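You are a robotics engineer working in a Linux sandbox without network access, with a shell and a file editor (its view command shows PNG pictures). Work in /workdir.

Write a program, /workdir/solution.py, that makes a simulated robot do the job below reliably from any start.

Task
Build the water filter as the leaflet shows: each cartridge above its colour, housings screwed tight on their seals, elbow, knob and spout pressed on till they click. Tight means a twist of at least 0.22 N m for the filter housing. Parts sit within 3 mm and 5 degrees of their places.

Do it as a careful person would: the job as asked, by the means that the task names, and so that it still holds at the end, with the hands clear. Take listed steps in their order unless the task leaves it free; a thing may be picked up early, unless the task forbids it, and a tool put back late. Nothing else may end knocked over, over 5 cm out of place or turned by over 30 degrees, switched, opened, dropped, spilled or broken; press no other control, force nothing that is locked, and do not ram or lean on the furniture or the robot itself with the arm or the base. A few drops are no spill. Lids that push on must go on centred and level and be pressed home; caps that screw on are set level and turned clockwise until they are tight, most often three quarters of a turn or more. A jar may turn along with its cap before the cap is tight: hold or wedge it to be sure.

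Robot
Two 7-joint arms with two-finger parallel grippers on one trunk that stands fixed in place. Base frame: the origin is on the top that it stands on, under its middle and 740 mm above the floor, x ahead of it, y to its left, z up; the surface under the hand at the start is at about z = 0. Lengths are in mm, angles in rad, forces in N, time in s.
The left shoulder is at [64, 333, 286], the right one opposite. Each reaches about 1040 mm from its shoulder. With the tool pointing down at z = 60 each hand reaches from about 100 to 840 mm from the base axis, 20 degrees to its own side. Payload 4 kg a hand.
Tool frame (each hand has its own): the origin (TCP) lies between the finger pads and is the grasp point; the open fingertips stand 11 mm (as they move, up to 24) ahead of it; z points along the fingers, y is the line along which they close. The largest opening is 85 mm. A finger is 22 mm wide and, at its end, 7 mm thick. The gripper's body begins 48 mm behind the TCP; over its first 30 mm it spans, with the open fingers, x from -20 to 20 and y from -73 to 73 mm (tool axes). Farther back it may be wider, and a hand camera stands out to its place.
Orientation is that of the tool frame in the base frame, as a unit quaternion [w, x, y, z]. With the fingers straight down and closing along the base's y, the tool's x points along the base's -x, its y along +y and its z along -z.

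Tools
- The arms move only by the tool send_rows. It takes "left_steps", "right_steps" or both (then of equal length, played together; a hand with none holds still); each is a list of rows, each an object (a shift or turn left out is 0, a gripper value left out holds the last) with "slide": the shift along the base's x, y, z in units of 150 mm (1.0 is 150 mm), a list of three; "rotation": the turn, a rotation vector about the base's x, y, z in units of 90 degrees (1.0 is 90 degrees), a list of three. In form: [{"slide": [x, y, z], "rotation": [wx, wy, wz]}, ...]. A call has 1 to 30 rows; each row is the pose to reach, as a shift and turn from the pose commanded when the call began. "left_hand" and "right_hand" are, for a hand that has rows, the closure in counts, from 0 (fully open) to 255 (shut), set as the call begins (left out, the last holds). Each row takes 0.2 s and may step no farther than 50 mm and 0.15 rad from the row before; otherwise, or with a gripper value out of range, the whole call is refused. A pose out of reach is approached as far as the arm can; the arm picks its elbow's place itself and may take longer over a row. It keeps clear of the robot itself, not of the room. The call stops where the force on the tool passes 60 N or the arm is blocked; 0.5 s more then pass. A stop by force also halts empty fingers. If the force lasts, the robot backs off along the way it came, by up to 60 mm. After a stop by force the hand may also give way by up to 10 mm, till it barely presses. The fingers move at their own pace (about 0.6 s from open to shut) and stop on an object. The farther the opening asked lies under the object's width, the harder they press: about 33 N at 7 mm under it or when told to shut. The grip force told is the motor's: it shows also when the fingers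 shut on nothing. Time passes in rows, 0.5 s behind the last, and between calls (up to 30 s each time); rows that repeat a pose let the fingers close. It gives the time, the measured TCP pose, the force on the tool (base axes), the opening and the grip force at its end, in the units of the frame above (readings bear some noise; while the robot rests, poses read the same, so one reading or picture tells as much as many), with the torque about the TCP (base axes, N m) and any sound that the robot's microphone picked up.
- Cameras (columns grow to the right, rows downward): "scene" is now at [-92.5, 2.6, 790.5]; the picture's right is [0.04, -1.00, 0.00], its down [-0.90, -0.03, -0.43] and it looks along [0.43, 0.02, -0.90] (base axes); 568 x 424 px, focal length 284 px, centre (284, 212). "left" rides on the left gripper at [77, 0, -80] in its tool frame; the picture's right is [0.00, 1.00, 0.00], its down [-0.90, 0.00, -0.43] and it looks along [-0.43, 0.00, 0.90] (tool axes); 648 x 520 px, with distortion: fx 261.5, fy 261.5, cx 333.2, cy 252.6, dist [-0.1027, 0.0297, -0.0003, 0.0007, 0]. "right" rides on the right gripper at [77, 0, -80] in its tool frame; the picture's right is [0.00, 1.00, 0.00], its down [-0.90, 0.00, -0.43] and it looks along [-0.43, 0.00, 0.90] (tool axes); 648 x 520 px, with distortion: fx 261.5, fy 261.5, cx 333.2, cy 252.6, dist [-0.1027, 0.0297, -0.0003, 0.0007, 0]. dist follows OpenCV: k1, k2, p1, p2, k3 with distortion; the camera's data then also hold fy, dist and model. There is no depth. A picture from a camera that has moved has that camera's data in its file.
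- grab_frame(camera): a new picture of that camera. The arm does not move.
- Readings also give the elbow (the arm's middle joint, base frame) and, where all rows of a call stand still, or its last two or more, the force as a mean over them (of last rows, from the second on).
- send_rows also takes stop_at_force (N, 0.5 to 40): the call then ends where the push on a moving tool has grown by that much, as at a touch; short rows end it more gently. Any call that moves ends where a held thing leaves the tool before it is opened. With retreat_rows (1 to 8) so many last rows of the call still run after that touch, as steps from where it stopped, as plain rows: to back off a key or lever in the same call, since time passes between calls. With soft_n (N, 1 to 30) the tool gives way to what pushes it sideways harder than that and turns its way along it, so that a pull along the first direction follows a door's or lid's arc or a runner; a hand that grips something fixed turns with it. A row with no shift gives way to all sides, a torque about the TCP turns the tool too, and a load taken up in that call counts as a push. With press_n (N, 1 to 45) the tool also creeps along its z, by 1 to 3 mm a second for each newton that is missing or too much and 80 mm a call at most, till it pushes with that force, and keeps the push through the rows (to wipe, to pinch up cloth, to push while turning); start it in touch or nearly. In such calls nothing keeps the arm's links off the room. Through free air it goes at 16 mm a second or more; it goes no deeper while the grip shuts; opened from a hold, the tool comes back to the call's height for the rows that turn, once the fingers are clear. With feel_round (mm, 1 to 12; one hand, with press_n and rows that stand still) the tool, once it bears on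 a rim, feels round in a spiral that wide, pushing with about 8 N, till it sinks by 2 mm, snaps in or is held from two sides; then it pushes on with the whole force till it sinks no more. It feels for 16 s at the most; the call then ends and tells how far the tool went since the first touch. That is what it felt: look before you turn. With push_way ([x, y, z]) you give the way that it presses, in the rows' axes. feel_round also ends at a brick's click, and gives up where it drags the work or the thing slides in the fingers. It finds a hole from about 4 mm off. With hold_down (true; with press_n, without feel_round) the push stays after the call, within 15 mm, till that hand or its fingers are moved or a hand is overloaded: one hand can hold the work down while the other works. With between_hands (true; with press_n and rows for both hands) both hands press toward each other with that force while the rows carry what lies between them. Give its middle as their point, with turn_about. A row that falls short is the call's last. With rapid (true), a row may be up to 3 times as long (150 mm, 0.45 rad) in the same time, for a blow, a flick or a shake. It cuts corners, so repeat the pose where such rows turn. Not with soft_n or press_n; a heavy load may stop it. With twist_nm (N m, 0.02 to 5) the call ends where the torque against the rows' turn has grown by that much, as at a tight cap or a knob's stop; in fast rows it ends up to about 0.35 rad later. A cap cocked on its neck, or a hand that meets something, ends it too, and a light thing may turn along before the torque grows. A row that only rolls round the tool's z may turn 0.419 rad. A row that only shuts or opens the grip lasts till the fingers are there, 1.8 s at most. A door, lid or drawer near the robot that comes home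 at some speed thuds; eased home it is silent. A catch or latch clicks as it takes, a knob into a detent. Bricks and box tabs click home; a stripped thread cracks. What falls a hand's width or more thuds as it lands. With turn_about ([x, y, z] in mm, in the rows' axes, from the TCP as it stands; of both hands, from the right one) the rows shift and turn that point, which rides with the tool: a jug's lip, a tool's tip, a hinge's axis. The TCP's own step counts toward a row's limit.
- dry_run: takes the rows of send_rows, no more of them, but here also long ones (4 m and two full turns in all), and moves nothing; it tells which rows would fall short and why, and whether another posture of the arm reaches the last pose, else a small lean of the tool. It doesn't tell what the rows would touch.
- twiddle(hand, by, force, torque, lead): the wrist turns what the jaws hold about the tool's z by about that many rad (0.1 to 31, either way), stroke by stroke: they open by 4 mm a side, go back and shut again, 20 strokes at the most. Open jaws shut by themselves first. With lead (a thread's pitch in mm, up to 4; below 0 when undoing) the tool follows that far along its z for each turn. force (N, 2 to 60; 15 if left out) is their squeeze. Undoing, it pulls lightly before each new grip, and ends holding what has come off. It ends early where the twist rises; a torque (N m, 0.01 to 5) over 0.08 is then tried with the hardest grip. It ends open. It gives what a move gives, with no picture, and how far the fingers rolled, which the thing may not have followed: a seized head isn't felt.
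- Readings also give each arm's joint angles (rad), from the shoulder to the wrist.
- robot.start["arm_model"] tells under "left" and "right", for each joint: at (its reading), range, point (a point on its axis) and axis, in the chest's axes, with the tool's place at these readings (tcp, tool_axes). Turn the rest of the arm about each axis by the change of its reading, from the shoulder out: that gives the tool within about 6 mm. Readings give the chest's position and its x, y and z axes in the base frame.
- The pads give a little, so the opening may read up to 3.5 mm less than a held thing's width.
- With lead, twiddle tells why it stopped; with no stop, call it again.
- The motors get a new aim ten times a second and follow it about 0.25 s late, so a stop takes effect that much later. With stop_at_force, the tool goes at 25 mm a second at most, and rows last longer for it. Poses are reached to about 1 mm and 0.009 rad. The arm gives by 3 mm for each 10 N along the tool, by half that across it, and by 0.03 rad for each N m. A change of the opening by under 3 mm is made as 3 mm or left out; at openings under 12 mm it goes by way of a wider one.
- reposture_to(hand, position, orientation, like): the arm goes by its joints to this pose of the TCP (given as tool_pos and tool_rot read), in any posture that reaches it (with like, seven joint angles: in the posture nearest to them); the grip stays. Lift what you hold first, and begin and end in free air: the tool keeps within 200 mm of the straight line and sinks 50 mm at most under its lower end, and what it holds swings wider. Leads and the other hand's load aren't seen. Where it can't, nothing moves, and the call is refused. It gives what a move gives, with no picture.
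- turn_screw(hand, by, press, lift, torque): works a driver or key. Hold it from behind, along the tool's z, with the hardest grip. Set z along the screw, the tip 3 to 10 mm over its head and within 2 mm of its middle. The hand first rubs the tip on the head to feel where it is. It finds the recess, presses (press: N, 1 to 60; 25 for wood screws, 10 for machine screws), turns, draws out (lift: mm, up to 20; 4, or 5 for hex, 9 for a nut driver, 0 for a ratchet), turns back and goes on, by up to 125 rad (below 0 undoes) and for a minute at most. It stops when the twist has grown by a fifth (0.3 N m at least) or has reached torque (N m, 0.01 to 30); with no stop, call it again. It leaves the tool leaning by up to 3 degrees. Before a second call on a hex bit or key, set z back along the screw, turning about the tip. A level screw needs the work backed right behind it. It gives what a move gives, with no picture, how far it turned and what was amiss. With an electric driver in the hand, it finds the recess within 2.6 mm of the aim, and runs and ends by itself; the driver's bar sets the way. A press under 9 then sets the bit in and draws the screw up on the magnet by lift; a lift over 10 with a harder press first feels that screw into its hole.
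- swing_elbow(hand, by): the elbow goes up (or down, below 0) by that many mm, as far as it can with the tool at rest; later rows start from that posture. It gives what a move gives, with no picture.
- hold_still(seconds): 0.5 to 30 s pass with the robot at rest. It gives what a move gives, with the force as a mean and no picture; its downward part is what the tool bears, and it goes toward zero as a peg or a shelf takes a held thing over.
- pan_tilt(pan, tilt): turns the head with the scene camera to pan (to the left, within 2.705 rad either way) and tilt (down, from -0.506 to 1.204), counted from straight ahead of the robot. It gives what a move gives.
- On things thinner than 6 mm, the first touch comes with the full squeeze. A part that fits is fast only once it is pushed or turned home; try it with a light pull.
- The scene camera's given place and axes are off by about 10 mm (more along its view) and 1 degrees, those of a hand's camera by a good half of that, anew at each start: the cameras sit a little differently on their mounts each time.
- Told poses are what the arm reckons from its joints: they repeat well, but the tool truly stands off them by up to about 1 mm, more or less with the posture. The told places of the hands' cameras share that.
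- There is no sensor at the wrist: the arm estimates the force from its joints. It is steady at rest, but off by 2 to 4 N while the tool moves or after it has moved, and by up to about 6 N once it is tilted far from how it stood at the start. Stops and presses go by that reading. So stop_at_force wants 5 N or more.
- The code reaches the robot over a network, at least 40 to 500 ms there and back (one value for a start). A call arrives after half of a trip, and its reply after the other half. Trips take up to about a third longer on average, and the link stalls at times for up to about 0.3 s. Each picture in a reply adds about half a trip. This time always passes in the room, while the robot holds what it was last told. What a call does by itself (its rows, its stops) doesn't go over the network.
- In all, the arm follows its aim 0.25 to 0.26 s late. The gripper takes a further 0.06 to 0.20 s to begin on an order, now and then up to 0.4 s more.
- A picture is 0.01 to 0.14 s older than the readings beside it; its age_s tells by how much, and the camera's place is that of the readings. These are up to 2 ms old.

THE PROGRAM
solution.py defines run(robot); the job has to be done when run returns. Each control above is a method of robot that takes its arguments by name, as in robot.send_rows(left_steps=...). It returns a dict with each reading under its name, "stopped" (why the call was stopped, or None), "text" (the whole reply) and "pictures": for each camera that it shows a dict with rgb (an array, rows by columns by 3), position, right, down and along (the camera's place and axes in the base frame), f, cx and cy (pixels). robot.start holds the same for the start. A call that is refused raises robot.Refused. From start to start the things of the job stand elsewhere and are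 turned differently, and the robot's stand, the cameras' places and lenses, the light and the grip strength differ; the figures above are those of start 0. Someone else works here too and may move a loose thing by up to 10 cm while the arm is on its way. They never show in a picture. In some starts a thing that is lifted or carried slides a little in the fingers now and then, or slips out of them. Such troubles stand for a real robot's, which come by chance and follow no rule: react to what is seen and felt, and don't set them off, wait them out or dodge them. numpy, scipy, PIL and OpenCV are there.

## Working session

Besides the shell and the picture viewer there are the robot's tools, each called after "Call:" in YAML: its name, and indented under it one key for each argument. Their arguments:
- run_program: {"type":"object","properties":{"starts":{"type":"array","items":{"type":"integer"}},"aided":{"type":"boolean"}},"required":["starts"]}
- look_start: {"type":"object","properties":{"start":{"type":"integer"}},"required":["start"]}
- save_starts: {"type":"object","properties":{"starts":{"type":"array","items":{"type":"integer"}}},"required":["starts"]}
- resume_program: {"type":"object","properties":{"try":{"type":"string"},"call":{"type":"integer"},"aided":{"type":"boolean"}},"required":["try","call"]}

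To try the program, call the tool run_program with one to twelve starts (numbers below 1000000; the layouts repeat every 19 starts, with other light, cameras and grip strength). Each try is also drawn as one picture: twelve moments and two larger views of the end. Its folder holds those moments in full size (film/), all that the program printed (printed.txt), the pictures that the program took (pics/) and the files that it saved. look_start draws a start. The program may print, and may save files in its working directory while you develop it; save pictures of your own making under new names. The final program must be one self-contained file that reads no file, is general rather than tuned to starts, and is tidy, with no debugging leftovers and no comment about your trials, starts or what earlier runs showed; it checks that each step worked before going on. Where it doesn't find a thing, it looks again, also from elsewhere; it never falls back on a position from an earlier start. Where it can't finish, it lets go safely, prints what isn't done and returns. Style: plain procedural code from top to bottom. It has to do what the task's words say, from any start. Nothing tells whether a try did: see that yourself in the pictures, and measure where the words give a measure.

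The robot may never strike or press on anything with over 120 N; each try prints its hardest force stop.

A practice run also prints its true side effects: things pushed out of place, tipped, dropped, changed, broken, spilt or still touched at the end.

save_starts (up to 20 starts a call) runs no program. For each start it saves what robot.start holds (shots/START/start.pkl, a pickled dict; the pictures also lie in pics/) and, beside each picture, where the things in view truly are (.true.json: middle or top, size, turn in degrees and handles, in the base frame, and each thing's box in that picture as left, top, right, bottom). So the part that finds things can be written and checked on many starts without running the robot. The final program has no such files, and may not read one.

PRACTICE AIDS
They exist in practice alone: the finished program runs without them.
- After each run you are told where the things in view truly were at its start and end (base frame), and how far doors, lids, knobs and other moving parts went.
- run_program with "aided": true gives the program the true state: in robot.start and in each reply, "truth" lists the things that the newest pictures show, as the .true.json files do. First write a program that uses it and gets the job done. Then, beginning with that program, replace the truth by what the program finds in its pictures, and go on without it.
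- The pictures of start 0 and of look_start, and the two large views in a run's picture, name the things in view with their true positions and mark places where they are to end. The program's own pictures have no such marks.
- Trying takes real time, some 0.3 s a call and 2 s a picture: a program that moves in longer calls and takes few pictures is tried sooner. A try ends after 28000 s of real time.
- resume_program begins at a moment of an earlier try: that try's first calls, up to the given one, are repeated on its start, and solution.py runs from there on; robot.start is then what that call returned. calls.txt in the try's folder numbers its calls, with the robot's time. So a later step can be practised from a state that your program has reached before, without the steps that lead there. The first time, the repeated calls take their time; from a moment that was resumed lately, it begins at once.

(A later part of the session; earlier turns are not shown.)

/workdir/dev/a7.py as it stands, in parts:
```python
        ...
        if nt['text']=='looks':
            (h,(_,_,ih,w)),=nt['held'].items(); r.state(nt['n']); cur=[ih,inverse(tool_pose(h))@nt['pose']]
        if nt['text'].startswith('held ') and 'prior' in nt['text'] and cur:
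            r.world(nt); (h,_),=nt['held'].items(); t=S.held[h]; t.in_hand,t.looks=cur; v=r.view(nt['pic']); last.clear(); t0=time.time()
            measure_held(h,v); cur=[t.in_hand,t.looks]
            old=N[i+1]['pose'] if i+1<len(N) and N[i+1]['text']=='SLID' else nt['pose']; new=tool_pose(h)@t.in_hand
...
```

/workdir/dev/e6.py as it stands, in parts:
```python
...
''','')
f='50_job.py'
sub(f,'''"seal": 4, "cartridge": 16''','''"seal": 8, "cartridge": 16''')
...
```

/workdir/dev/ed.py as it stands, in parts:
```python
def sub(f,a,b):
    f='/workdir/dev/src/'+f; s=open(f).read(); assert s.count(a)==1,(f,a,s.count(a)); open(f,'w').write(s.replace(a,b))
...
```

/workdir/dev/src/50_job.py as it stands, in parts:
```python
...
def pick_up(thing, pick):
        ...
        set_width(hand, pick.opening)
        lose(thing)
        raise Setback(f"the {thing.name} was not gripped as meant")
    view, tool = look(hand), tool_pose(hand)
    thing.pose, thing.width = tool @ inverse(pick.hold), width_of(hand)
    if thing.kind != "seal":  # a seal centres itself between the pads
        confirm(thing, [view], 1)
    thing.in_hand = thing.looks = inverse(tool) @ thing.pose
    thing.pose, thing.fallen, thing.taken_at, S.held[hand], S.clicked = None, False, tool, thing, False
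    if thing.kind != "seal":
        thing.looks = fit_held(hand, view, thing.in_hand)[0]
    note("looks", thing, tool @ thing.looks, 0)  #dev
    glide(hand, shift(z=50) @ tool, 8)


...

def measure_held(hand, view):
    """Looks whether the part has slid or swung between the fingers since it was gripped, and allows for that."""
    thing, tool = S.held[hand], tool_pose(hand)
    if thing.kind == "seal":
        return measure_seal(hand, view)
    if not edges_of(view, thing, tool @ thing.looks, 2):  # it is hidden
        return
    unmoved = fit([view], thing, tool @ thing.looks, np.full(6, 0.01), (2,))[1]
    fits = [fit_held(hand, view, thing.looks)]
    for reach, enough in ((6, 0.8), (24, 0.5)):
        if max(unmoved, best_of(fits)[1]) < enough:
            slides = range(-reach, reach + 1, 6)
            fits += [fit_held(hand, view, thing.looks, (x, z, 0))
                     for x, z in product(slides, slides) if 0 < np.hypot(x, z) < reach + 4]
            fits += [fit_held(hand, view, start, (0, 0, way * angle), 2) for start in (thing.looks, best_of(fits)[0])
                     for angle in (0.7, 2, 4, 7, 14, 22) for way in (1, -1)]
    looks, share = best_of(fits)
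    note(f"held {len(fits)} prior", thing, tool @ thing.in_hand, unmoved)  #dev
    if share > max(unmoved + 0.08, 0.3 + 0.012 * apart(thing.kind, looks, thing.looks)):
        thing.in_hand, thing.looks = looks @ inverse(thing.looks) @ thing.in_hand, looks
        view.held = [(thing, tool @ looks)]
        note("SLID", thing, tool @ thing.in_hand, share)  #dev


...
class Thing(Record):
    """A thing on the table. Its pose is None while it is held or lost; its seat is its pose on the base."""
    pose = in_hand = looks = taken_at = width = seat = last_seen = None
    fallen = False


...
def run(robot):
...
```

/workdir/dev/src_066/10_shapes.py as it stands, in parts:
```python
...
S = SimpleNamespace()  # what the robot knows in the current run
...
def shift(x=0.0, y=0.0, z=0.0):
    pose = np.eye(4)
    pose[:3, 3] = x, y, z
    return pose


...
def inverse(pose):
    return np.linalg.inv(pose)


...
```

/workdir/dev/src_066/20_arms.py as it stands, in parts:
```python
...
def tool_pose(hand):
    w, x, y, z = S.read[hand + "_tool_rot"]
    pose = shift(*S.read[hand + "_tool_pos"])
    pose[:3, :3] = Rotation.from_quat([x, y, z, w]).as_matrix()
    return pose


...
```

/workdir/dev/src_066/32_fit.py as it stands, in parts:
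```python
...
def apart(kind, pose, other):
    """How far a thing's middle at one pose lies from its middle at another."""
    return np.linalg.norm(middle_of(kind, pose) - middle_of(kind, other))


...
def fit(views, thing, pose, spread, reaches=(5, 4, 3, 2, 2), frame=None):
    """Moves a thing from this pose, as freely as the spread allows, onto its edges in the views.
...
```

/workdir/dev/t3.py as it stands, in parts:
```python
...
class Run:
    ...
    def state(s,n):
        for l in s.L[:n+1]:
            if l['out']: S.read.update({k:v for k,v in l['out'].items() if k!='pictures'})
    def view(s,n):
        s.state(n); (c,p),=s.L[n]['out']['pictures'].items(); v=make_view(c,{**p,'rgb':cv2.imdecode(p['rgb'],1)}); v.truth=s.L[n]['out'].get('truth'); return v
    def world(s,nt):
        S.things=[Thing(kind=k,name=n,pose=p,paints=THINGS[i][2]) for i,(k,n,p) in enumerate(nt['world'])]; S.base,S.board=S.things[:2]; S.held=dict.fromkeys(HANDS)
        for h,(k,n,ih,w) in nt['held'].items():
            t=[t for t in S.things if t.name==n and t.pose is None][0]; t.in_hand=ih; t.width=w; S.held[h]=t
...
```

View /tmp/a.png

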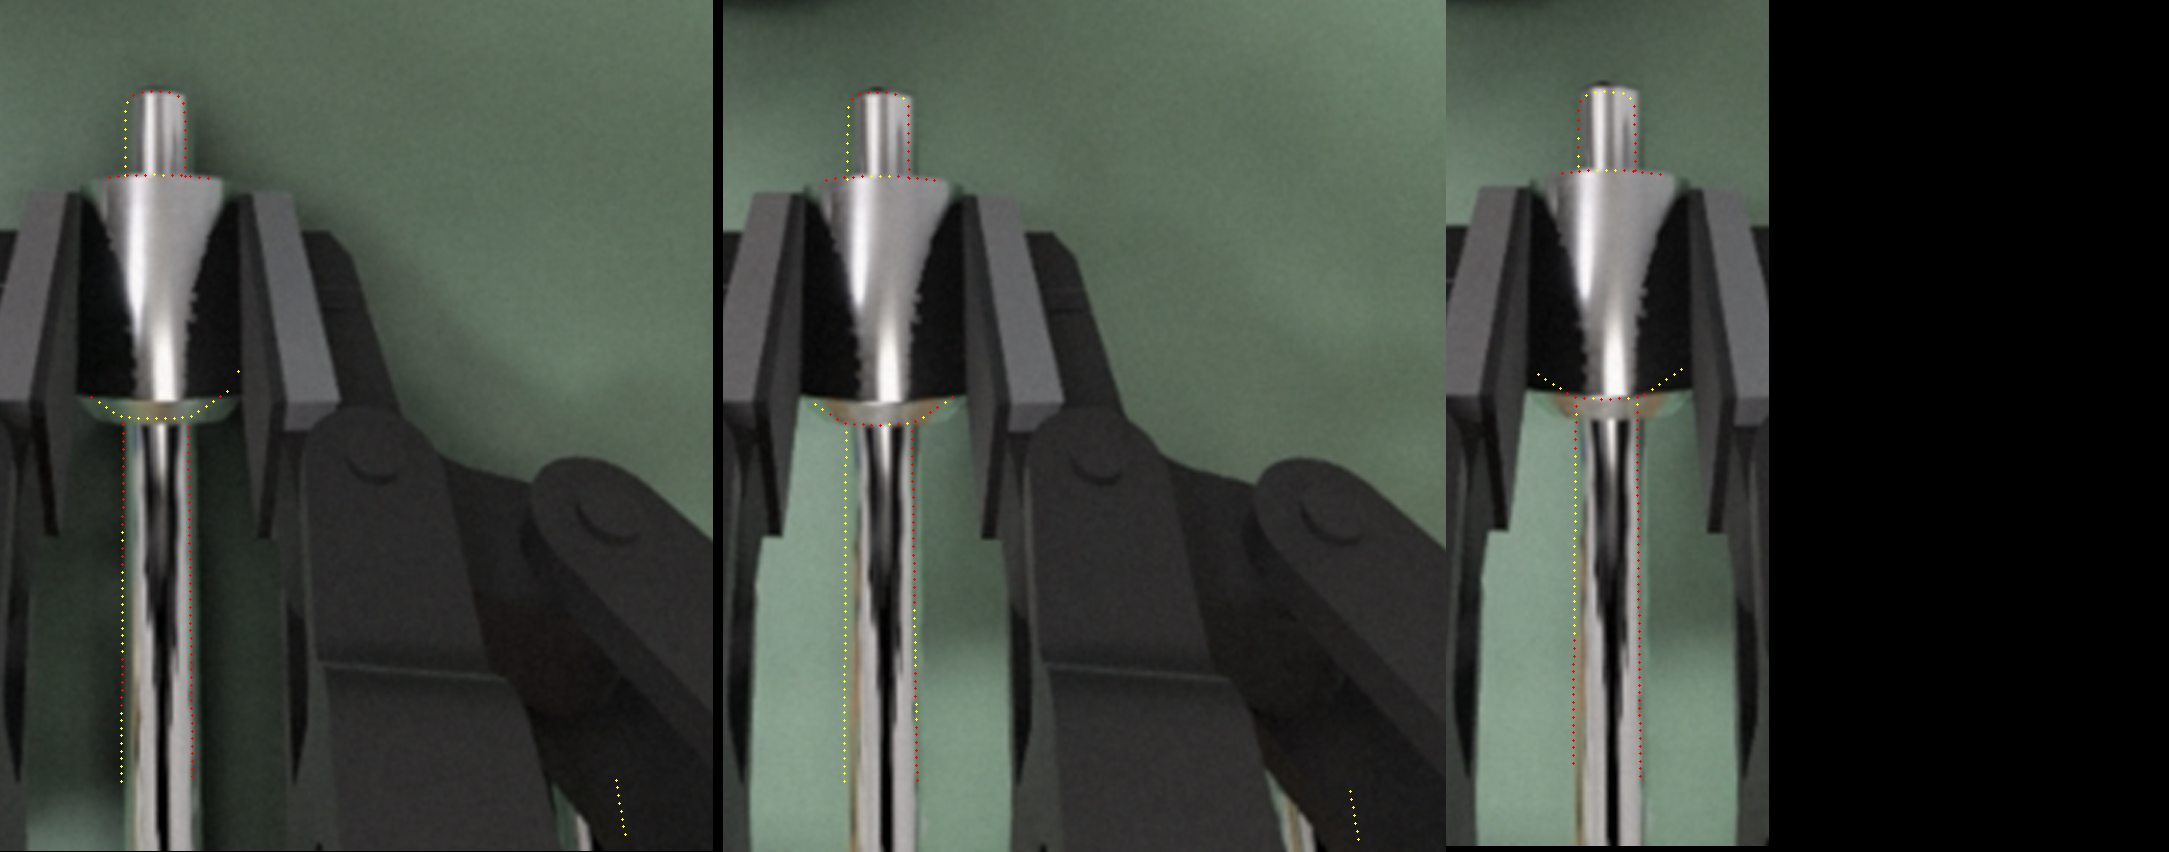

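```bash
cd /workdir/dev; ls ../runs | sed 's/_start.*//' | uniq -c | tail -30 | tr '\n' ' '; cat > a8.py <<'E'
# logged slides checked against the picture of the grip: a8.py run...
import sys,time
exec(open('/workdir/dev/t3.py').read())
TRUE_NAME={'housing':'filter housing','white cartridge':'sediment cartridge','black cartridge':'carbon cartridge','orange cartridge':'mineral cartridge','knob':'valve knob','elbow':'inlet elbow','spout':'swivel spout'}
MID={'elbow':(8.75,0,21),'spout':(22.5,0,65),'housing':(0,0,46),'cartridge':(0,0,40),'knob':(0,0,11.5)}
for name in sys.argv[1:]:
    try: r=Run(name); N=r.notes
    except Exception as e: continue
    cur=None
    for i,nt in enumerate(N):
        if nt['kind'] in (None,'seal'): continue
        if nt['text']=='looks':
            (h,(_,_,ih,w)),=nt['held'].items(); r.state(nt['n']); cur=[ih,inverse(tool_pose(h))@nt['pose'],nt]
        if nt['text']=='SLID' and cur:
            r.world(nt); (h,_),=nt['held'].items(); t=S.held[h]; v=r.view(nt['pic']); tool=tool_pose(h)
            if not v.truth: break
            ih=inverse(tool)@nt['pose']; looks=ih@inverse(cur[0])@cur[1]
            sh=lambda v,tool,l,s=.01: fit([v],t,tool@l,np.full(6,s),(2,))[1]
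            now=(sh(v,tool,cur[1]),sh(v,tool,looks))
            tr=[np.array(u['centre']) for u in v.truth or [] if u['name']==TRUE_NAME[t.name]]
            e=[min([np.linalg.norm((tool@p@shift(*MID[t.kind]))[:3,3]-c) for c in tr] or [-1]) for p in (cur[0],ih)]
            v0=r.view(cur[2]['pic']); tool0=tool_pose(h)
            then=(sh(v0,tool0,cur[1]),sh(v0,tool0,looks),sh(v0,tool0,looks,.3))
            d=apart(t.kind,ih,cur[0])
            if d>1.5: print(name,nt['pic'],t.kind,'moved %.1f'%d,'err %.1f -> %.1f'%tuple(e),'now %.2f -> %.2f'%now,'then %.2f -> %.2f %.2f'%then,'FALSE' if e[1]>e[0]+1 else 'true' if e[1]<e[0]-1 else '-',flush=True)
            cur=[ih,looks,nt]
E
(python a8.py $(ls ../runs | grep -E '^(065|055|046)_') > /tmp/o1.txt 2>&1 &) ; timeout 500 python a8.py $(ls ../runs | grep -E '^(066|052|05[6-9]|06[0134])_') > /tmp/o2.txt 2>&1; sleep 20; cat /tmp/o1.txt /tmp/o2.txt | sort -k3,3 -s
```

```text
      1 037       1 038       1 039       1 040       4 041       6 042       3 043       2 044       2 045      12 046       8 047      12 048       1 049      12 050       1 051      12 052       1 053       1 054      12 055       1 056       1 057       1 058       1 059       1 060       1 061      12 062       1 063       1 064      12 065      12 066 046_start14 267 cartridge moved 2.0 err 0.7 -> 1.5 now 0.59 -> 0.76 then 0.63 -> 0.50 0.52 -
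046_start17 372 cartridge moved 1.5 err 0.3 -> 1.4 now 0.55 -> 0.72 then 0.58 -> 0.55 0.56 FALSE
046_start18 360 cartridge moved 3.0 err 1.2 -> 2.5 now 0.69 -> 0.84 then 0.67 -> 0.70 0.71 FALSE
046_start6 278 cartridge moved 2.1 err 1.1 -> 1.8 now 0.54 -> 0.75 then 0.66 -> 0.58 0.59 -
046_start6 382 cartridge moved 3.9 err 4.0 -> 0.9 now 0.36 -> 0.70 then 0.73 -> 0.23 0.23 true
046_start8 284 cartridge moved 2.0 err 1.5 -> 1.1 now 0.58 -> 0.76 then 0.67 -> 0.58 0.60 -
046_start9 360 cartridge moved 3.4 err 2.8 -> 2.6 now 0.40 -> 0.66 then 0.71 -> 0.59 0.68 -
046_start9 449 cartridge moved 3.6 err 2.3 -> 2.1 now 0.53 -> 0.72 then 0.46 -> 0.26 0.27 -
055_start100 332 cartridge moved 2.6 err 0.7 -> 3.1 now 0.64 -> 0.78 then 0.65 -> 0.65 0.64 FALSE
055_start101 334 cartridge moved 2.5 err 1.9 -> 2.7 now 0.62 -> 0.77 then 0.67 -> 0.64 0.64 -
055_start103 346 cartridge moved 3.0 err 0.5 -> 2.5 now 0.63 -> 0.78 then 0.68 -> 0.69 0.70 FALSE
055_start105 345 cartridge moved 3.4 err 1.7 -> 3.0 now 0.65 -> 0.79 then 0.68 -> 0.70 0.70 FALSE
055_start106 264 cartridge moved 2.8 err 1.2 -> 1.9 now 0.59 -> 0.72 then 0.69 -> 0.63 0.66 -
055_start106 316 cartridge moved 2.9 err 1.0 -> 2.6 now 0.63 -> 0.79 then 0.67 -> 0.65 0.65 FALSE
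055_start107 287 cartridge moved 3.1 err 1.2 -> 2.4 now 0.65 -> 0.83 then 0.64 -> 0.66 0.67 FALSE
055_start110 284 cartridge moved 2.1 err 0.8 -> 1.7 now 0.63 -> 0.78 then 0.68 -> 0.62 0.63 -
055_start111 301 cartridge moved 2.7 err 0.2 -> 2.4 now 0.62 -> 0.76 then 0.60 -> 0.62 0.64 FALSE
065_start124 345 cartridge moved 3.1 err 1.4 -> 1.8 now 0.60 -> 0.79 then 0.58 -> 0.66 0.66 -
065_start126 480 cartridge moved 3.7 err 4.2 -> 1.4 now 0.33 -> 0.69 then 0.67 -> 0.47 0.49 true
065_start126 483 cartridge moved 1.9 err 1.1 -> 1.6 now 0.62 -> 0.78 then 0.69 -> 0.66 0.67 -
065_start129 302 cartridge moved 5.3 err 1.4 -> 4.1 now 0.50 -> 0.70 then 0.65 -> 0.56 0.61 FALSE
065_start131 266 cartridge moved 2.6 err 2.1 -> 2.1 now 0.55 -> 0.70 then 0.51 -> 0.54 0.56 -
065_start132 432 cartridge moved 2.4 err 2.1 -> 1.5 now 0.62 -> 0.75 then 0.65 -> 0.64 0.64 -
065_start133 264 cartridge moved 2.6 err 1.7 -> 2.7 now 0.58 -> 0.72 then 0.59 -> 0.52 0.56 FALSE
065_start133 324 cartridge moved 11.9 err 14.0 -> 3.3 now 0.19 -> 0.64 then 0.63 -> 0.18 0.26 true
052_start18 360 cartridge moved 3.0 err 0.8 -> 2.7 now 0.69 -> 0.85 then 0.70 -> 0.71 0.71 FALSE
052_start38 291 cartridge moved 2.5 err 1.5 -> 2.2 now 0.46 -> 0.58 then 0.57 -> 0.50 0.56 -
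052_start6 324 cartridge moved 2.3 err 1.0 -> 1.5 now 0.64 -> 0.80 then 0.65 -> 0.62 0.64 -
052_start6 547 cartridge moved 3.9 err 2.6 -> 4.2 now 0.62 -> 0.79 then 0.57 -> 0.70 0.72 FALSE
052_start61 300 cartridge moved 2.0 err 1.4 -> 1.7 now 0.54 -> 0.68 then 0.72 -> 0.68 0.70 -
052_start75 372 cartridge moved 2.3 err 1.1 -> 1.5 now 0.63 -> 0.77 then 0.67 -> 0.67 0.67 -
052_start9 338 cartridge moved 2.9 err 1.2 -> 3.6 now 0.59 -> 0.79 then 0.54 -> 0.61 0.64 FALSE
066_start137 388 cartridge moved 4.4 err 5.2 -> 1.9 now 0.54 -> 0.81 then 0.72 -> 0.59 0.65 true
066_start137 441 cartridge moved 2.3 err 2.0 -> 3.6 now 0.64 -> 0.90 then 0.66 -> 0.73 0.73 FALSE
066_start138 329 cartridge moved 2.3 err 0.5 -> 2.3 now 0.58 -> 0.73 then 0.54 -> 0.63 0.63 FALSE
066_start139 274 cartridge moved 2.0 err 1.6 -> 1.2 now 0.41 -> 0.59 then 0.64 -> 0.37 0.58 -
066_start140 341 cartridge moved 13.5 err 13.1 -> 1.2 now 0.20 -> 0.86 then 0.65 -> 0.27 0.34 true
066_start140 347 cartridge moved 2.0 err 1.3 -> 1.0 now 0.52 -> 0.70 then 0.86 -> 0.52 0.53 -
066_start140 350 cartridge moved 1.7 err 1.1 -> 2.7 now 0.47 -> 0.67 then 0.70 -> 0.48 0.52 FALSE
066_start141 347 cartridge moved 1.9 err 1.2 -> 1.3 now 0.60 -> 0.77 then 0.63 -> 0.65 0.63 -
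066_start141 405 cartridge moved 2.1 err 1.6 -> 2.6 now 0.61 -> 0.87 then 0.67 -> 0.60 0.65 -
066_start143 277 cartridge moved 7.3 err 4.0 -> 4.0 now 0.41 -> 0.71 then 0.49 -> 0.69 0.69 -
066_start143 307 cartridge moved 5.9 err 9.0 -> 4.9 now 0.25 -> 0.60 then 0.57 -> 0.24 0.24 true
066_start143 344 cartridge moved 2.5 err 1.5 -> 3.0 now 0.64 -> 0.81 then 0.68 -> 0.67 0.66 FALSE
066_start144 278 cartridge moved 2.0 err 1.7 -> 0.7 now 0.59 -> 0.76 then 0.61 -> 0.59 0.60 true
066_start144 329 cartridge moved 2.2 err 2.0 -> 0.7 now 0.63 -> 0.82 then 0.66 -> 0.71 0.70 true
066_start145 216 cartridge moved 2.1 err 0.6 -> 2.0 now 0.53 -> 0.70 then 0.69 -> 0.62 0.60 FALSE
066_start145 291 cartridge moved 3.0 err 1.0 -> 2.3 now 0.64 -> 0.80 then 0.65 -> 0.67 0.66 FALSE
066_start147 283 cartridge moved 2.4 err 0.7 -> 3.0 now 0.46 -> 0.56 then 0.54 -> 0.44 0.48 FALSE
046_start17 301 elbow moved 1.7 err 3.7 -> 2.4 now 0.33 -> 0.85 then 0.70 -> 0.25 0.38 true
046_start17 799 elbow moved 3.4 err 3.6 -> 2.4 now 0.04 -> 0.85 then 0.79 -> 0.06 0.09 true
046_start6 772 elbow moved 2.3 err 2.6 -> 1.0 now 0.17 -> 0.89 then 0.76 -> 0.17 0.28 true
055_start102 868 elbow moved 1.5 err 1.8 -> 1.4 now 0.68 -> 0.85 then 0.75 -> 0.94 0.94 -
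055_start103 816 elbow moved 1.8 err 0.9 -> 1.6 now 0.59 -> 0.88 then 0.69 -> 0.64 0.68 -
055_start104 841 elbow moved 4.7 err 4.7 -> 2.3 now 0.13 -> 0.83 then 0.92 -> 0.40 0.42 true
055_start111 775 elbow moved 4.4 err 0.5 -> 4.8 now 0.58 -> 0.84 then 0.77 -> 0.71 0.71 FALSE
065_start124 767 elbow moved 2.0 err 1.2 -> 2.1 now 0.68 -> 0.81 then 0.71 -> 0.69 0.72 -
065_start124 810 elbow moved 1.9 err 6.8 -> 6.4 now 0.35 -> 0.71 then 0.56 -> 0.55 0.77 -
065_start125 818 elbow moved 1.6 err 1.4 -> 2.0 now 0.73 -> 0.84 then 0.88 -> 0.92 0.96 -
065_start129 803 elbow moved 1.7 err 3.6 -> 2.8 now 0.37 -> 0.80 then 0.79 -> 0.29 0.26 -
065_start131 221 elbow moved 1.6 err 2.4 -> 1.2 now 0.47 -> 0.92 then 0.62 -> 0.54 0.58 true
065_start131 693 elbow moved 1.6 err 1.0 -> 1.6 now 0.57 -> 0.81 then 0.68 -> 0.65 0.65 -
065_start132 966 elbow moved 3.0 err 2.8 -> 1.8 now 0.51 -> 0.73 then 0.61 -> 0.65 0.63 -
065_start133 877 elbow moved 7.6 err 6.9 -> 1.7 now 0.03 -> 0.87 then 0.87 -> 0.23 0.26 true
052_start10 761 elbow moved 2.3 err 3.2 -> 1.6 now 0.47 -> 0.87 then 0.82 -> 0.40 0.54 true
052_start10 857 elbow moved 2.3 err 3.4 -> 2.0 now 0.11 -> 0.91 then 0.88 -> 0.17 0.17 true
052_start16 862 elbow moved 2.0 err 1.7 -> 3.2 now 0.57 -> 0.83 then 0.59 -> 0.56 0.57 FALSE
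052_start16 890 elbow moved 17.2 err 15.0 -> 3.9 now 0.07 -> 0.82 then 0.83 -> 0.07 0.11 true
052_start16 931 elbow moved 2.6 err 1.1 -> 3.1 now 0.57 -> 0.74 then 0.78 -> 0.85 0.86 FALSE
052_start17 620 elbow moved 2.2 err 1.7 -> 2.4 now 0.56 -> 0.85 then 0.68 -> 0.58 0.63 -
052_start6 905 elbow moved 2.2 err 1.6 -> 1.3 now 0.11 -> 0.85 then 0.74 -> 0.06 0.15 -
052_start61 659 elbow moved 3.2 err 4.3 -> 1.6 now 0.18 -> 0.84 then 0.69 -> 0.31 0.34 true
052_start75 835 elbow moved 3.2 err 3.2 -> 0.9 now 0.55 -> 0.82 then 0.59 -> 0.55 0.58 true
052_start75 856 elbow moved 1.9 err 1.6 -> 1.3 now 0.60 -> 0.85 then 0.66 -> 0.63 0.65 -
066_start137 872 elbow moved 1.7 err 4.1 -> 3.2 now 0.30 -> 0.86 then 0.89 -> 0.37 0.68 -
066_start139 824 elbow moved 1.8 err 1.2 -> 1.3 now 0.68 -> 0.82 then 0.69 -> 0.64 0.67 -
066_start139 847 elbow moved 2.8 err 1.6 -> 3.3 now 0.12 -> 0.91 then 0.82 -> 0.08 0.21 FALSE
066_start140 830 elbow moved 5.6 err 5.3 -> 2.7 now 0.27 -> 0.60 then 0.76 -> 0.05 0.06 true
066_start140 864 elbow moved 3.8 err 4.5 -> 1.3 now 0.11 -> 0.81 then 0.81 -> 0.14 0.14 true
066_start143 759 elbow moved 4.3 err 5.3 -> 2.1 now 0.17 -> 0.94 then 0.94 -> 0.25 0.25 true
066_start144 867 elbow moved 3.7 err 3.5 -> 1.3 now 0.07 -> 0.73 then 0.91 -> 0.32 0.36 true
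046_start18 794 housing moved 1.7 err 1.0 -> 1.7 now 0.60 -> 0.83 then 0.84 -> 0.69 0.76 -
046_start6 471 housing moved 4.3 err 4.3 -> 2.8 now 0.47 -> 0.81 then 0.77 -> 0.71 0.87 true
046_start9 523 housing moved 1.8 err 2.1 -> 0.6 now 0.55 -> 0.73 then 0.72 -> 0.76 0.81 true
046_start9 599 housing moved 4.8 err 5.8 -> 3.8 now 0.27 -> 0.88 then 0.76 -> 0.11 0.15 true
055_start102 591 housing moved 4.0 err 2.5 -> 2.6 now 0.54 -> 0.78 then 0.60 -> 0.63 0.74 -
055_start102 600 housing moved 1.5 err 1.9 -> 3.1 now 0.71 -> 0.86 then 0.78 -> 0.64 0.77 FALSE
055_start104 395 housing moved 3.0 err 4.5 -> 2.6 now 0.33 -> 0.73 then 0.88 -> 0.38 0.37 true
055_start104 651 housing moved 4.7 err 4.4 -> 1.6 now 0.54 -> 0.84 then 0.59 -> 0.71 0.84 true
055_start106 362 housing moved 1.9 err 1.5 -> 0.4 now 0.68 -> 0.79 then 0.78 -> 0.81 0.91 true
055_start107 356 housing moved 2.8 err 0.7 -> 2.5 now 0.73 -> 0.86 then 0.87 -> 0.65 0.71 FALSE
055_start107 517 housing moved 1.6 err 1.2 -> 2.6 now 0.75 -> 0.87 then 0.85 -> 0.66 0.81 FALSE
055_start107 638 housing moved 4.8 err 1.8 -> 3.6 now 0.48 -> 0.85 then 0.62 -> 0.76 0.73 FALSE
055_start108 541 housing moved 1.6 err 1.4 -> 2.9 now 0.49 -> 0.85 then 0.82 -> 0.68 0.72 FALSE
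065_start126 579 housing moved 1.7 err 0.9 -> 0.9 now 0.71 -> 0.84 then 0.68 -> 0.76 0.77 -
065_start126 689 housing moved 1.8 err 3.2 -> 1.6 now 0.29 -> 0.83 then 0.76 -> 0.38 0.38 true
065_start126 837 housing moved 1.9 err 3.9 -> 2.9 now 0.55 -> 0.69 then 0.70 -> 0.42 0.43 true
065_start126 867 housing moved 2.4 err 0.8 -> 2.9 now 0.72 -> 0.85 then 0.90 -> 0.66 0.87 FALSE
065_start127 464 housing moved 1.7 err 0.9 -> 0.8 now 0.52 -> 0.64 then 0.56 -> 0.60 0.67 -
065_start128 415 housing moved 2.2 err 0.7 -> 2.4 now 0.59 -> 0.74 then 0.89 -> 0.61 0.66 FALSE
065_start128 418 housing moved 2.1 err 1.8 -> 0.4 now 0.53 -> 0.80 then 0.74 -> 0.63 0.64 true
065_start129 373 housing moved 2.1 err 2.6 -> 0.6 now 0.48 -> 0.90 then 0.89 -> 0.59 0.75 true
065_start130 477 housing moved 1.6 err 1.0 -> 1.4 now 0.74 -> 0.85 then 0.75 -> 0.71 0.71 -
065_start130 669 housing moved 5.1 err 3.6 -> 3.7 now 0.51 -> 0.78 then 0.68 -> 0.79 0.82 -
065_start130 821 housing moved 2.3 err 2.9 -> 4.3 now 0.65 -> 0.89 then 0.73 -> 0.59 0.69 FALSE
065_start131 369 housing moved 1.9 err 2.2 -> 0.2 now 0.46 -> 0.85 then 0.79 -> 0.42 0.53 true
065_start131 497 housing moved 6.8 err 6.8 -> 1.0 now 0.50 -> 0.74 then 0.81 -> 0.36 0.37 true
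065_start132 537 housing moved 4.8 err 2.1 -> 2.9 now 0.46 -> 0.80 then 0.56 -> 0.63 0.67 -
065_start132 658 housing moved 2.2 err 4.2 -> 2.4 now 0.34 -> 0.78 then 0.72 -> 0.25 0.25 true
065_start132 690 housing moved 2.0 err 0.5 -> 1.1 now 0.65 -> 0.78 then 0.68 -> 0.70 0.69 -
065_start133 413 housing moved 13.9 err 14.8 -> 1.0 now 0.33 -> 0.88 then 0.75 -> 0.32 0.33 true
065_start133 485 housing moved 3.4 err 3.6 -> 0.7 now 0.17 -> 0.84 then 0.81 -> 0.09 0.11 true
065_start133 509 housing moved 21.1 err 23.3 -> 2.5 now 0.04 -> 0.81 then 0.77 -> 0.08 0.10 true
065_start133 719 housing moved 2.4 err 1.7 -> 4.3 now 0.67 -> 0.83 then 0.77 -> 0.58 0.64 FALSE
065_start134 404 housing moved 2.0 err 0.4 -> 2.5 now 0.71 -> 0.85 then 0.80 -> 0.59 0.70 FALSE
065_start134 571 housing moved 4.7 err 2.8 -> 2.5 now 0.42 -> 0.77 then 0.59 -> 0.67 0.76 -
052_start10 399 housing moved 3.6 err 4.6 -> 1.1 now 0.27 -> 0.73 then 0.89 -> 0.38 0.38 true
052_start10 426 housing moved 8.8 err 16.0 -> 7.4 now 0.33 -> 0.63 then 0.85 -> 0.42 0.42 true
052_start10 433 housing moved 8.4 err 7.7 -> 1.6 now 0.53 -> 0.78 then 0.63 -> 0.73 0.72 true
052_start10 544 housing moved 1.9 err 1.9 -> 1.8 now 0.50 -> 0.91 then 0.75 -> 0.54 0.61 -
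052_start12 359 housing moved 5.6 err 6.6 -> 2.8 now 0.38 -> 0.77 then 0.75 -> 0.23 0.31 true
052_start12 392 housing moved 7.3 err 8.1 -> 1.1 now 0.36 -> 0.80 then 0.83 -> 0.37 0.39 true
052_start12 436 housing moved 2.2 err 2.4 -> 1.2 now 0.40 -> 0.90 then 0.89 -> 0.49 0.66 true
052_start12 602 housing moved 1.9 err 1.1 -> 1.9 now 0.69 -> 0.80 then 0.74 -> 0.78 0.79 -
052_start12 639 housing moved 3.4 err 3.7 -> 1.9 now 0.57 -> 0.76 then 0.63 -> 0.63 0.70 true
052_start16 528 housing moved 18.6 err 19.6 -> 1.7 now 0.11 -> 0.75 then 0.67 -> 0.04 0.04 true
052_start16 543 housing moved 2.5 err 4.2 -> 2.1 now 0.37 -> 0.84 then 0.75 -> 0.26 0.32 true
052_start16 574 housing moved 2.2 err 2.5 -> 4.6 now 0.57 -> 0.72 then 0.67 -> 0.45 0.54 FALSE
052_start16 788 housing moved 4.0 err 3.5 -> 2.2 now 0.45 -> 0.74 then 0.60 -> 0.58 0.74 true
052_start17 365 housing moved 12.6 err 9.3 -> 3.9 now 0.31 -> 0.73 then 0.86 -> 0.26 0.27 true
052_start17 368 housing moved 3.9 err 3.9 -> 2.4 now 0.56 -> 0.77 then 0.73 -> 0.80 0.80 true
052_start17 396 housing moved 6.1 err 4.7 -> 3.9 now 0.38 -> 0.84 then 0.77 -> 0.38 0.40 -
052_start17 399 housing moved 1.9 err 4.0 -> 2.3 now 0.61 -> 0.83 then 0.84 -> 0.69 0.76 true
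052_start17 436 housing moved 2.0 err 4.0 -> 2.1 now 0.44 -> 0.91 then 0.86 -> 0.54 0.59 true
052_start17 522 housing moved 1.8 err 4.9 -> 3.5 now 0.42 -> 0.74 then 0.89 -> 0.63 0.69 true
052_start18 599 housing moved 1.6 err 0.8 -> 2.3 now 0.64 -> 0.77 then 0.90 -> 0.85 0.92 FALSE
052_start18 638 housing moved 2.0 err 1.0 -> 1.6 now 0.56 -> 0.79 then 0.86 -> 0.62 0.84 -
052_start18 681 housing moved 1.7 err 1.2 -> 0.8 now 0.67 -> 0.87 then 0.84 -> 0.77 0.76 -
052_start38 617 housing moved 1.5 err 1.6 -> 1.3 now 0.77 -> 0.90 then 0.84 -> 0.77 0.81 -
052_start38 800 housing moved 3.8 err 1.1 -> 2.9 now 0.46 -> 0.73 then 0.56 -> 0.58 0.62 FALSE
052_start38 810 housing moved 1.7 err 2.6 -> 3.6 now 0.67 -> 0.85 then 0.73 -> 0.53 0.58 FALSE
052_start61 417 housing moved 2.0 err 1.8 -> 1.9 now 0.54 -> 0.73 then 0.70 -> 0.45 0.62 -
052_start61 465 housing moved 1.6 err 1.9 -> 1.3 now 0.35 -> 0.79 then 0.77 -> 0.49 0.66 -
052_start61 539 housing moved 2.7 err 2.1 -> 1.6 now 0.25 -> 0.88 then 0.85 -> 0.34 0.33 -
052_start75 405 housing moved 3.9 err 3.8 -> 1.1 now 0.16 -> 0.86 then 0.89 -> 0.08 0.27 true
052_start75 446 housing moved 2.9 err 4.2 -> 1.8 now 0.32 -> 0.73 then 0.79 -> 0.29 0.36 true
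052_start75 554 housing moved 1.8 err 1.6 -> 2.6 now 0.68 -> 0.80 then 0.69 -> 0.71 0.79 FALSE
052_start75 588 housing moved 5.0 err 3.1 -> 3.3 now 0.54 -> 0.83 then 0.57 -> 0.85 0.87 -
052_start75 686 housing moved 1.6 err 1.4 -> 1.7 now 0.76 -> 0.89 then 0.87 -> 0.77 0.77 -
052_start9 378 housing moved 5.8 err 4.5 -> 2.4 now 0.39 -> 0.70 then 0.87 -> 0.45 0.53 true
052_start9 593 housing moved 2.4 err 1.4 -> 3.7 now 0.69 -> 0.84 then 0.80 -> 0.58 0.71 FALSE
066_start136 588 housing moved 2.4 err 0.8 -> 2.8 now 0.72 -> 0.89 then 0.90 -> 0.63 0.77 FALSE
066_start136 597 housing moved 2.5 err 3.0 -> 0.7 now 0.64 -> 0.89 then 0.89 -> 0.57 0.75 true
066_start137 609 housing moved 1.6 err 0.9 -> 0.8 now 0.73 -> 0.85 then 0.84 -> 0.66 0.82 -
066_start138 387 housing moved 4.5 err 3.1 -> 2.5 now 0.55 -> 0.86 then 0.58 -> 0.75 0.77 -
066_start139 423 housing moved 4.7 err 3.2 -> 2.9 now 0.48 -> 0.82 then 0.66 -> 0.72 0.93 -
066_start139 431 housing moved 3.4 err 7.4 -> 4.2 now 0.52 -> 0.90 then 0.82 -> 0.33 0.38 true
066_start139 549 housing moved 5.0 err 4.1 -> 2.8 now 0.41 -> 0.81 then 0.65 -> 0.70 0.90 true
066_start139 555 housing moved 2.1 err 4.6 -> 3.9 now 0.46 -> 0.81 then 0.81 -> 0.40 0.39 -
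066_start139 712 housing moved 4.5 err 3.0 -> 4.1 now 0.65 -> 0.85 then 0.68 -> 0.81 0.81 FALSE
066_start140 446 housing moved 2.7 err 3.5 -> 1.4 now 0.49 -> 0.79 then 0.76 -> 0.48 0.49 true
066_start140 617 housing moved 6.6 err 7.2 -> 0.6 now 0.30 -> 0.89 then 0.78 -> 0.39 0.38 true
066_start141 451 housing moved 2.0 err 2.1 -> 1.4 now 0.58 -> 0.71 then 0.64 -> 0.64 0.66 -
066_start141 598 housing moved 4.5 err 8.3 -> 3.9 now 0.13 -> 0.70 then 0.61 -> 0.17 0.28 true
066_start142 604 housing moved 1.8 err 0.6 -> 1.4 now 0.63 -> 0.85 then 0.68 -> 0.77 0.77 -
066_start143 394 housing moved 2.5 err 1.4 -> 2.7 now 0.60 -> 0.74 then 0.79 -> 0.55 0.67 FALSE
066_start143 485 housing moved 14.7 err 16.4 -> 2.7 now 0.11 -> 0.72 then 0.84 -> 0.09 0.09 true
066_start143 502 housing moved 2.1 err 1.4 -> 0.8 now 0.71 -> 0.86 then 0.72 -> 0.83 0.84 -
066_start143 533 housing moved 3.4 err 3.9 -> 1.2 now 0.52 -> 0.75 then 0.88 -> 0.39 0.46 true
066_start143 536 housing moved 1.9 err 3.1 -> 1.4 now 0.53 -> 0.88 then 0.75 -> 0.42 0.53 true
066_start144 362 housing moved 2.3 err 2.0 -> 1.5 now 0.57 -> 0.93 then 0.87 -> 0.65 0.73 -
066_start147 674 housing moved 7.1 err 6.0 -> 4.0 now 0.44 -> 0.84 then 0.54 -> 0.90 0.91 true
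065_start135 766 knob moved 21.5 err 1.0 -> 21.4 now 0.00 -> 0.00 then 1.00 -> 0.55 0.55 FALSE
052_start10 701 knob moved 1.5 err 0.5 -> 1.4 now 0.55 -> 1.00 then 1.00 -> 0.64 1.00 -
066_start136 801 knob moved 3.8 err 0.8 -> 4.3 now 0.83 -> 1.00 then 0.95 -> 0.98 0.98 FALSE
066_start141 953 knob moved 2.2 err 2.6 -> 1.2 now 0.05 -> 0.99 then 0.86 -> 0.00 0.00 true
046_start14 865 spout moved 6.8 err 1.5 -> 8.1 now 0.43 -> 0.35 then 0.37 -> 0.28 0.39 FALSE
046_start17 866 spout moved 4.7 err 1.0 -> 4.8 now 0.39 -> 0.40 then 0.36 -> 0.17 0.44 FALSE
046_start18 1151 spout moved 2.2 err 1.5 -> 3.2 now 0.77 -> 0.69 then 0.46 -> 0.61 0.62 FALSE
046_start18 1185 spout moved 3.2 err 2.5 -> 2.1 now 0.47 -> 0.55 then 0.38 -> 0.64 0.68 -
046_start6 988 spout moved 6.4 err 2.5 -> 8.1 now 0.32 -> 0.28 then 0.32 -> 0.17 0.20 FALSE
046_start8 926 spout moved 5.9 err 2.4 -> 8.5 now 0.61 -> 0.48 then 0.52 -> 0.48 0.58 FALSE
055_start103 943 spout moved 10.0 err 1.0 -> 10.7 now 0.54 -> 0.77 then 0.69 -> 0.71 0.70 FALSE
055_start104 939 spout moved 2.3 err 0.8 -> 2.3 now 0.58 -> 0.76 then 0.64 -> 0.52 0.59 FALSE
065_start126 1168 spout moved 17.4 err 2.6 -> 19.3 now 0.26 -> 0.45 then 0.91 -> 0.15 0.15 FALSE
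065_start126 1180 spout moved 18.6 err 19.6 -> 37.2 now 0.22 -> 0.51 then 0.45 -> 0.41 0.55 FALSE
065_start131 824 spout moved 1.8 err 1.1 -> 1.8 now 0.41 -> 0.78 then 0.64 -> 0.36 0.43 -
065_start132 1203 spout moved 2.7 err 8.4 -> 5.6 now 0.45 -> 0.75 then 0.58 -> 0.38 0.48 true
065_start132 1206 spout moved 2.2 err 5.4 -> 6.6 now 0.65 -> 0.77 then 0.75 -> 0.72 0.72 FALSE
065_start132 1260 spout moved 8.2 err 5.3 -> 3.4 now 0.18 -> 0.62 then 0.73 -> 0.14 0.15 true
065_start134 999 spout moved 6.8 err 7.7 -> 5.1 now 0.25 -> 0.47 then 0.29 -> 0.34 0.34 true
052_start17 740 spout moved 4.2 err 3.0 -> 6.1 now 0.48 -> 0.69 then 0.73 -> 0.50 0.51 FALSE
052_start8 883 spout moved 2.1 err 1.5 -> 3.5 now 0.62 -> 0.74 then 0.75 -> 0.70 0.72 FALSE
066_start139 1033 spout moved 3.9 err 2.1 -> 1.8 now 0.35 -> 0.61 then 0.71 -> 0.36 0.40 -
066_start140 925 spout moved 9.0 err 0.7 -> 9.3 now 0.44 -> 0.78 then 0.62 -> 0.76 0.76 FALSE
```

```bash
cd /workdir/dev; cat > /tmp/e.py <<'E'
from ed import *
f='50_job.py'
sub(f,'''    thing.pose, thing.fallen, thing.taken_at, S.held[hand], S.clicked = None, False, tool, thing, False
''','''    thing.pose, thing.fallen, thing.taken_at, S.held[hand], S.clicked = None, False, tool, thing, False
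    thing.sighting = view, tool
''')
sub(f,'''def measure_held(hand, view):''','''def share_held(view, tool, thing, looks):
    """The share of a held part's outline that lies on edges, if it sits so in the tool's frame."""
    return fit([view], thing, tool @ looks, np.full(6, 0.01), (2,))[1]


def measure_held(hand, view):''')
sub(f,'''    unmoved = fit([view], thing, tool @ thing.looks, np.full(6, 0.01), (2,))[1]
''','''    unmoved = share_held(view, tool, thing, thing.looks)
''')
sub(f,'''    if share > max(unmoved + 0.08, 0.3 + 0.012 * apart(thing.kind, looks, thing.looks)):
        thing.in_hand, thing.looks = looks @ inverse(thing.looks) @ thing.in_hand, looks
        view.held = [(thing, tool @ looks)]
''','''    slip = apart(thing.kind, looks, thing.looks)
    if slip > 3 and thing.kind != "housing":  # a pose that suits the earlier picture too comes of glints, not of a slip
        if share_held(*thing.sighting, thing, looks) > share_held(*thing.sighting, thing, thing.looks) - 0.1:
            return
    if share > max(unmoved + 0.08, 0.3 + 0.012 * slip):
        thing.in_hand, thing.looks = looks @ inverse(thing.looks) @ thing.in_hand, looks
        thing.sighting, view.held = (view, tool), [(thing, tool @ looks)]
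''')
sub(f,'''    pose = in_hand = looks = taken_at = width = seat = last_seen = None''','''    pose = in_hand = looks = sighting = taken_at = width = seat = last_seen = None''')
E
PYTHONPATH=. python /tmp/e.py
python - <<'E'
s=open('/workdir/dev/a7.py').read()
s=s.replace("r.state(nt['n']); cur=[ih,inverse(tool_pose(h))@nt['pose']]","r.world(nt); v0=r.view(nt['pic']); cur=[ih,inverse(tool_pose(h))@nt['pose'],(v0,tool_pose(h))]")
s=s.replace("t.in_hand,t.looks=cur","t.in_hand,t.looks,t.sighting=cur").replace("cur=[t.in_hand,t.looks]","cur=[t.in_hand,t.looks,t.sighting]")
open('/workdir/dev/a7.py','w').write(s)
E
./mk.sh; cat t2.py | head -30
(timeout 560 python a7.py spout,elbow,knob $(ls ../runs | grep -E '^(065)_') 055_start103 055_start111 046_start14 046_start6 > /tmp/o1.txt 2>&1 &) ; timeout 550 python a7.py spout,elbow,knob $(ls ../runs | grep -E '^(066)_') 046_start17 046_start8 052_start17 > /tmp/o2.txt 2>&1; sleep 10; cat /tmp/o1.txt /tmp/o2.txt
```

```text
exec(open('/workdir/dev/t1.py').read())
SURV=['023_start0','023_start3']+[f'024_start{s}' for s in (1,2,4,9,10,12,14,17)]
def vload(run):
    """views of a logged run; S.true = things by truth"""
    L=pickle.load(open(f'/workdir/runs/{run}/log.pkl','rb')); r=R(); r.start=L[0]['out']; boot(r)
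    S.tints={c:[] for c in ('scene',*HANDS)}; S.mounts={c:np.zeros(6) for c in ('scene',*HANDS)}
    V=[]; tr={}
    for l in L:
        o=l['out']
        if not o: continue
        if l['name']!='grab_frame': S.read.update({k:v for k,v in o.items() if k!='pictures'})
        for t in o.get('truth') or []:
            if not any(u['name']==t['name'] and np.linalg.norm(np.subtract(u['centre'],t['centre']))<4 for u in tr.values()): tr[len(tr)]=t
        for c,p in (o.get('pictures') or {}).items(): V.append(make_view(c,p)); V[-1].truth=o.get('truth')
    S.raw=list(tr.values()); S.true=truth_things(S.raw)
    return V
def save(f,im): cv2.imwrite(f,np.ascontiguousarray(np.clip(im,0,255).astype(np.uint8)[:,:,::-1] if im.ndim==3 else np.clip(im,0,255).astype(np.uint8)))
def tile(ims,c):
    h=max(i.shape[0] for i in ims); w=max(i.shape[1] for i in ims); o=np.zeros((h*((len(ims)+c-1)//c),w*c,3),np.uint8)
    for k,i in enumerate(ims): o[k//c*h:k//c*h+i.shape[0],k%c*w:k%c*w+i.shape[1]]=np.clip(i if i.ndim==3 else i[...,None],0,255)
    return o
def overlay(v,things,scale=3,reach=2,crop=True,pad=20):
    im=cv2.resize(v.rgb,None,fx=scale,fy=scale,interpolation=cv2.INTER_CUBIC); al=[]
    for t in things:
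        e=edges_of(v,t,t.pose,reach)
        if e:
            al.append(e.spots)
            for u,n,o,w in zip(e.spots,e.normals,e.offsets,e.weights):
                cv2.circle(im,tuple(int(round(x)) for x in (u+.5)*scale-.5),1,(255,0,0) if w>.5 and abs(o)<1.2 else (255,255,0),-1)
    if crop and al:
065_start126 1168 spout old 19.3 new 1.7 stem moved 16.4 [('held 125 prior', np.float32(0.26)), ('SLID', np.float64(0.43))] 23.1s
065_start126 1180 spout old 37.2 new 2.1 stem moved 35.0 [('held 33 prior', np.float32(0.38)), ('SLID', np.float64(0.63))] 6.7s
065_start126 1183 spout old 38.8 new 1.4 stem moved 34.5 [('held 33 prior', np.float32(0.24)), ('SLID', np.float64(0.57))] 7.1s
065_start126 1189 spout old 43.5 new 1.4 stem moved 31.6 [('held 125 prior', np.float32(0.22)), ('SLID', np.float64(0.44))] 27.1s
065_start126 1191 spout old 43.7 new 1.8 stem moved 31.6 [('held 33 prior', np.float32(0.54))] 6.7s
065_start126 1193 spout old 43.8 new 2.2 stem moved 31.3 [('held 33 prior', np.float32(0.49)), ('SLID', np.float64(0.58))] 6.2s
065_start126 1195 spout old 42.7 new 2.3 stem moved 31.3 [('held 33 prior', np.float32(0.57))] 6.0s
065_start126 1197 spout old 43.5 new 1.6 stem moved 31.3 [('held 33 prior', np.float32(0.54))] 5.9s
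065_start126 1199 spout old 44.1 new 2.1 stem moved 31.3 [('held 33 prior', np.float32(0.47))] 5.9s
065_start126 1201 spout old 43.6 new 1.7 stem moved 31.2 [('held 33 prior', np.float32(0.41)), ('SLID', np.float64(0.54))] 5.9s
065_start126 1202 spout old 43.6 new 1.7 stem moved 31.2 [('held 33 prior', np.float32(0.52))] 6.2s
065_start126 1203 spout old 43.6 new 1.7 stem moved 31.2 [('held 33 prior', np.float32(0.52))] 6.1s
065_start126 1204 spout old 43.6 new 1.7 stem moved 31.2 [('held 33 prior', np.float32(0.5))] 6.0s
065_start128 877 spout old 0.8 new 0.7 stem moved 1.2 [('held 33 prior', np.float32(0.64)), ('SLID', np.float64(0.73))] 2.5s
065_start128 895 spout old 0.9 new 1.5 stem moved 1.2 [('held 33 prior', np.float32(0.71))] 3.3s
065_start128 898 spout old 1.2 new 1.7 stem moved 1.2 [('held 33 prior', np.float32(0.74))] 4.0s
065_start130 1158 spout old 1.4 new 1.2 stem moved 1.2 [('held 33 prior', np.float32(0.58))] 4.5s
066_start136 801 knob old 4.3 new 0.8 stem moved 3.8 [('held 1 prior', np.float32(0.83))] 0.2s
066_start136 809 knob old 4.2 new 0.9 stem moved 3.8 [('held 1 prior', np.float32(0.87))] 0.2s
066_start136 812 knob old 3.9 new 0.9 stem moved 3.8 [('held 1 prior', np.float32(0.86))] 0.2s
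066_start140 925 spout old 9.3 new 0.7 stem moved 8.8 [('held 33 prior', np.float32(0.44))] 4.7s
066_start140 943 spout old 9.6 new 1.1 stem moved 8.8 [('held 33 prior', np.float32(0.72))] 4.3s
066_start140 946 spout old 10.0 new 1.7 stem moved 8.8 [('held 33 prior', np.float32(0.74))] 4.4s
046_start17 852 spout old 1.7 new 3.1 stem moved 0.7 [('held 33 prior', np.float32(0.47)), ('SLID', np.float64(0.57))] 2.5s
046_start17 863 spout old 1.5 new 3.0 stem moved 0.7 [('held 33 prior', np.float32(0.48))] 2.6s
046_start17 866 spout old 4.8 new 2.5 stem moved 0.8 [('held 33 prior', np.float32(0.53))] 2.7s
046_start8 918 spout old 1.8 new 1.2 stem moved 2.2 [('held 33 prior', np.float32(0.58)), ('SLID', np.float64(0.67))] 3.0s
046_start8 926 spout old 8.5 new 1.0 stem moved 10.5 [('held 33 prior', np.float32(0.62)), ('SLID', np.float64(0.76))] 3.4s
046_start8 929 spout old 8.6 new 0.9 stem moved 10.5 [('held 33 prior', np.float32(0.6))] 3.4s
046_start8 956 spout old 1.6 new 0.7 stem moved 2.6 [('held 33 prior', np.float32(0.31))] 3.6s
046_start8 968 spout old 1.4 new 0.6 stem moved 2.6 [('held 33 prior', np.float32(0.34))] 4.3s
046_start8 971 spout old 1.6 new 2.1 stem moved 2.9 [('held 33 prior', np.float32(0.44)), ('SLID', np.float64(0.81))] 4.2s
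052_start17 740 spout old 6.1 new 4.4 stem moved 3.9 [('held 33 prior', np.float32(0.48)), ('SLID', np.float64(0.68))] 4.9s
052_start17 743 spout old 5.8 new 3.8 stem moved 3.9 [('held 33 prior', np.float32(0.64))] 3.6s
```

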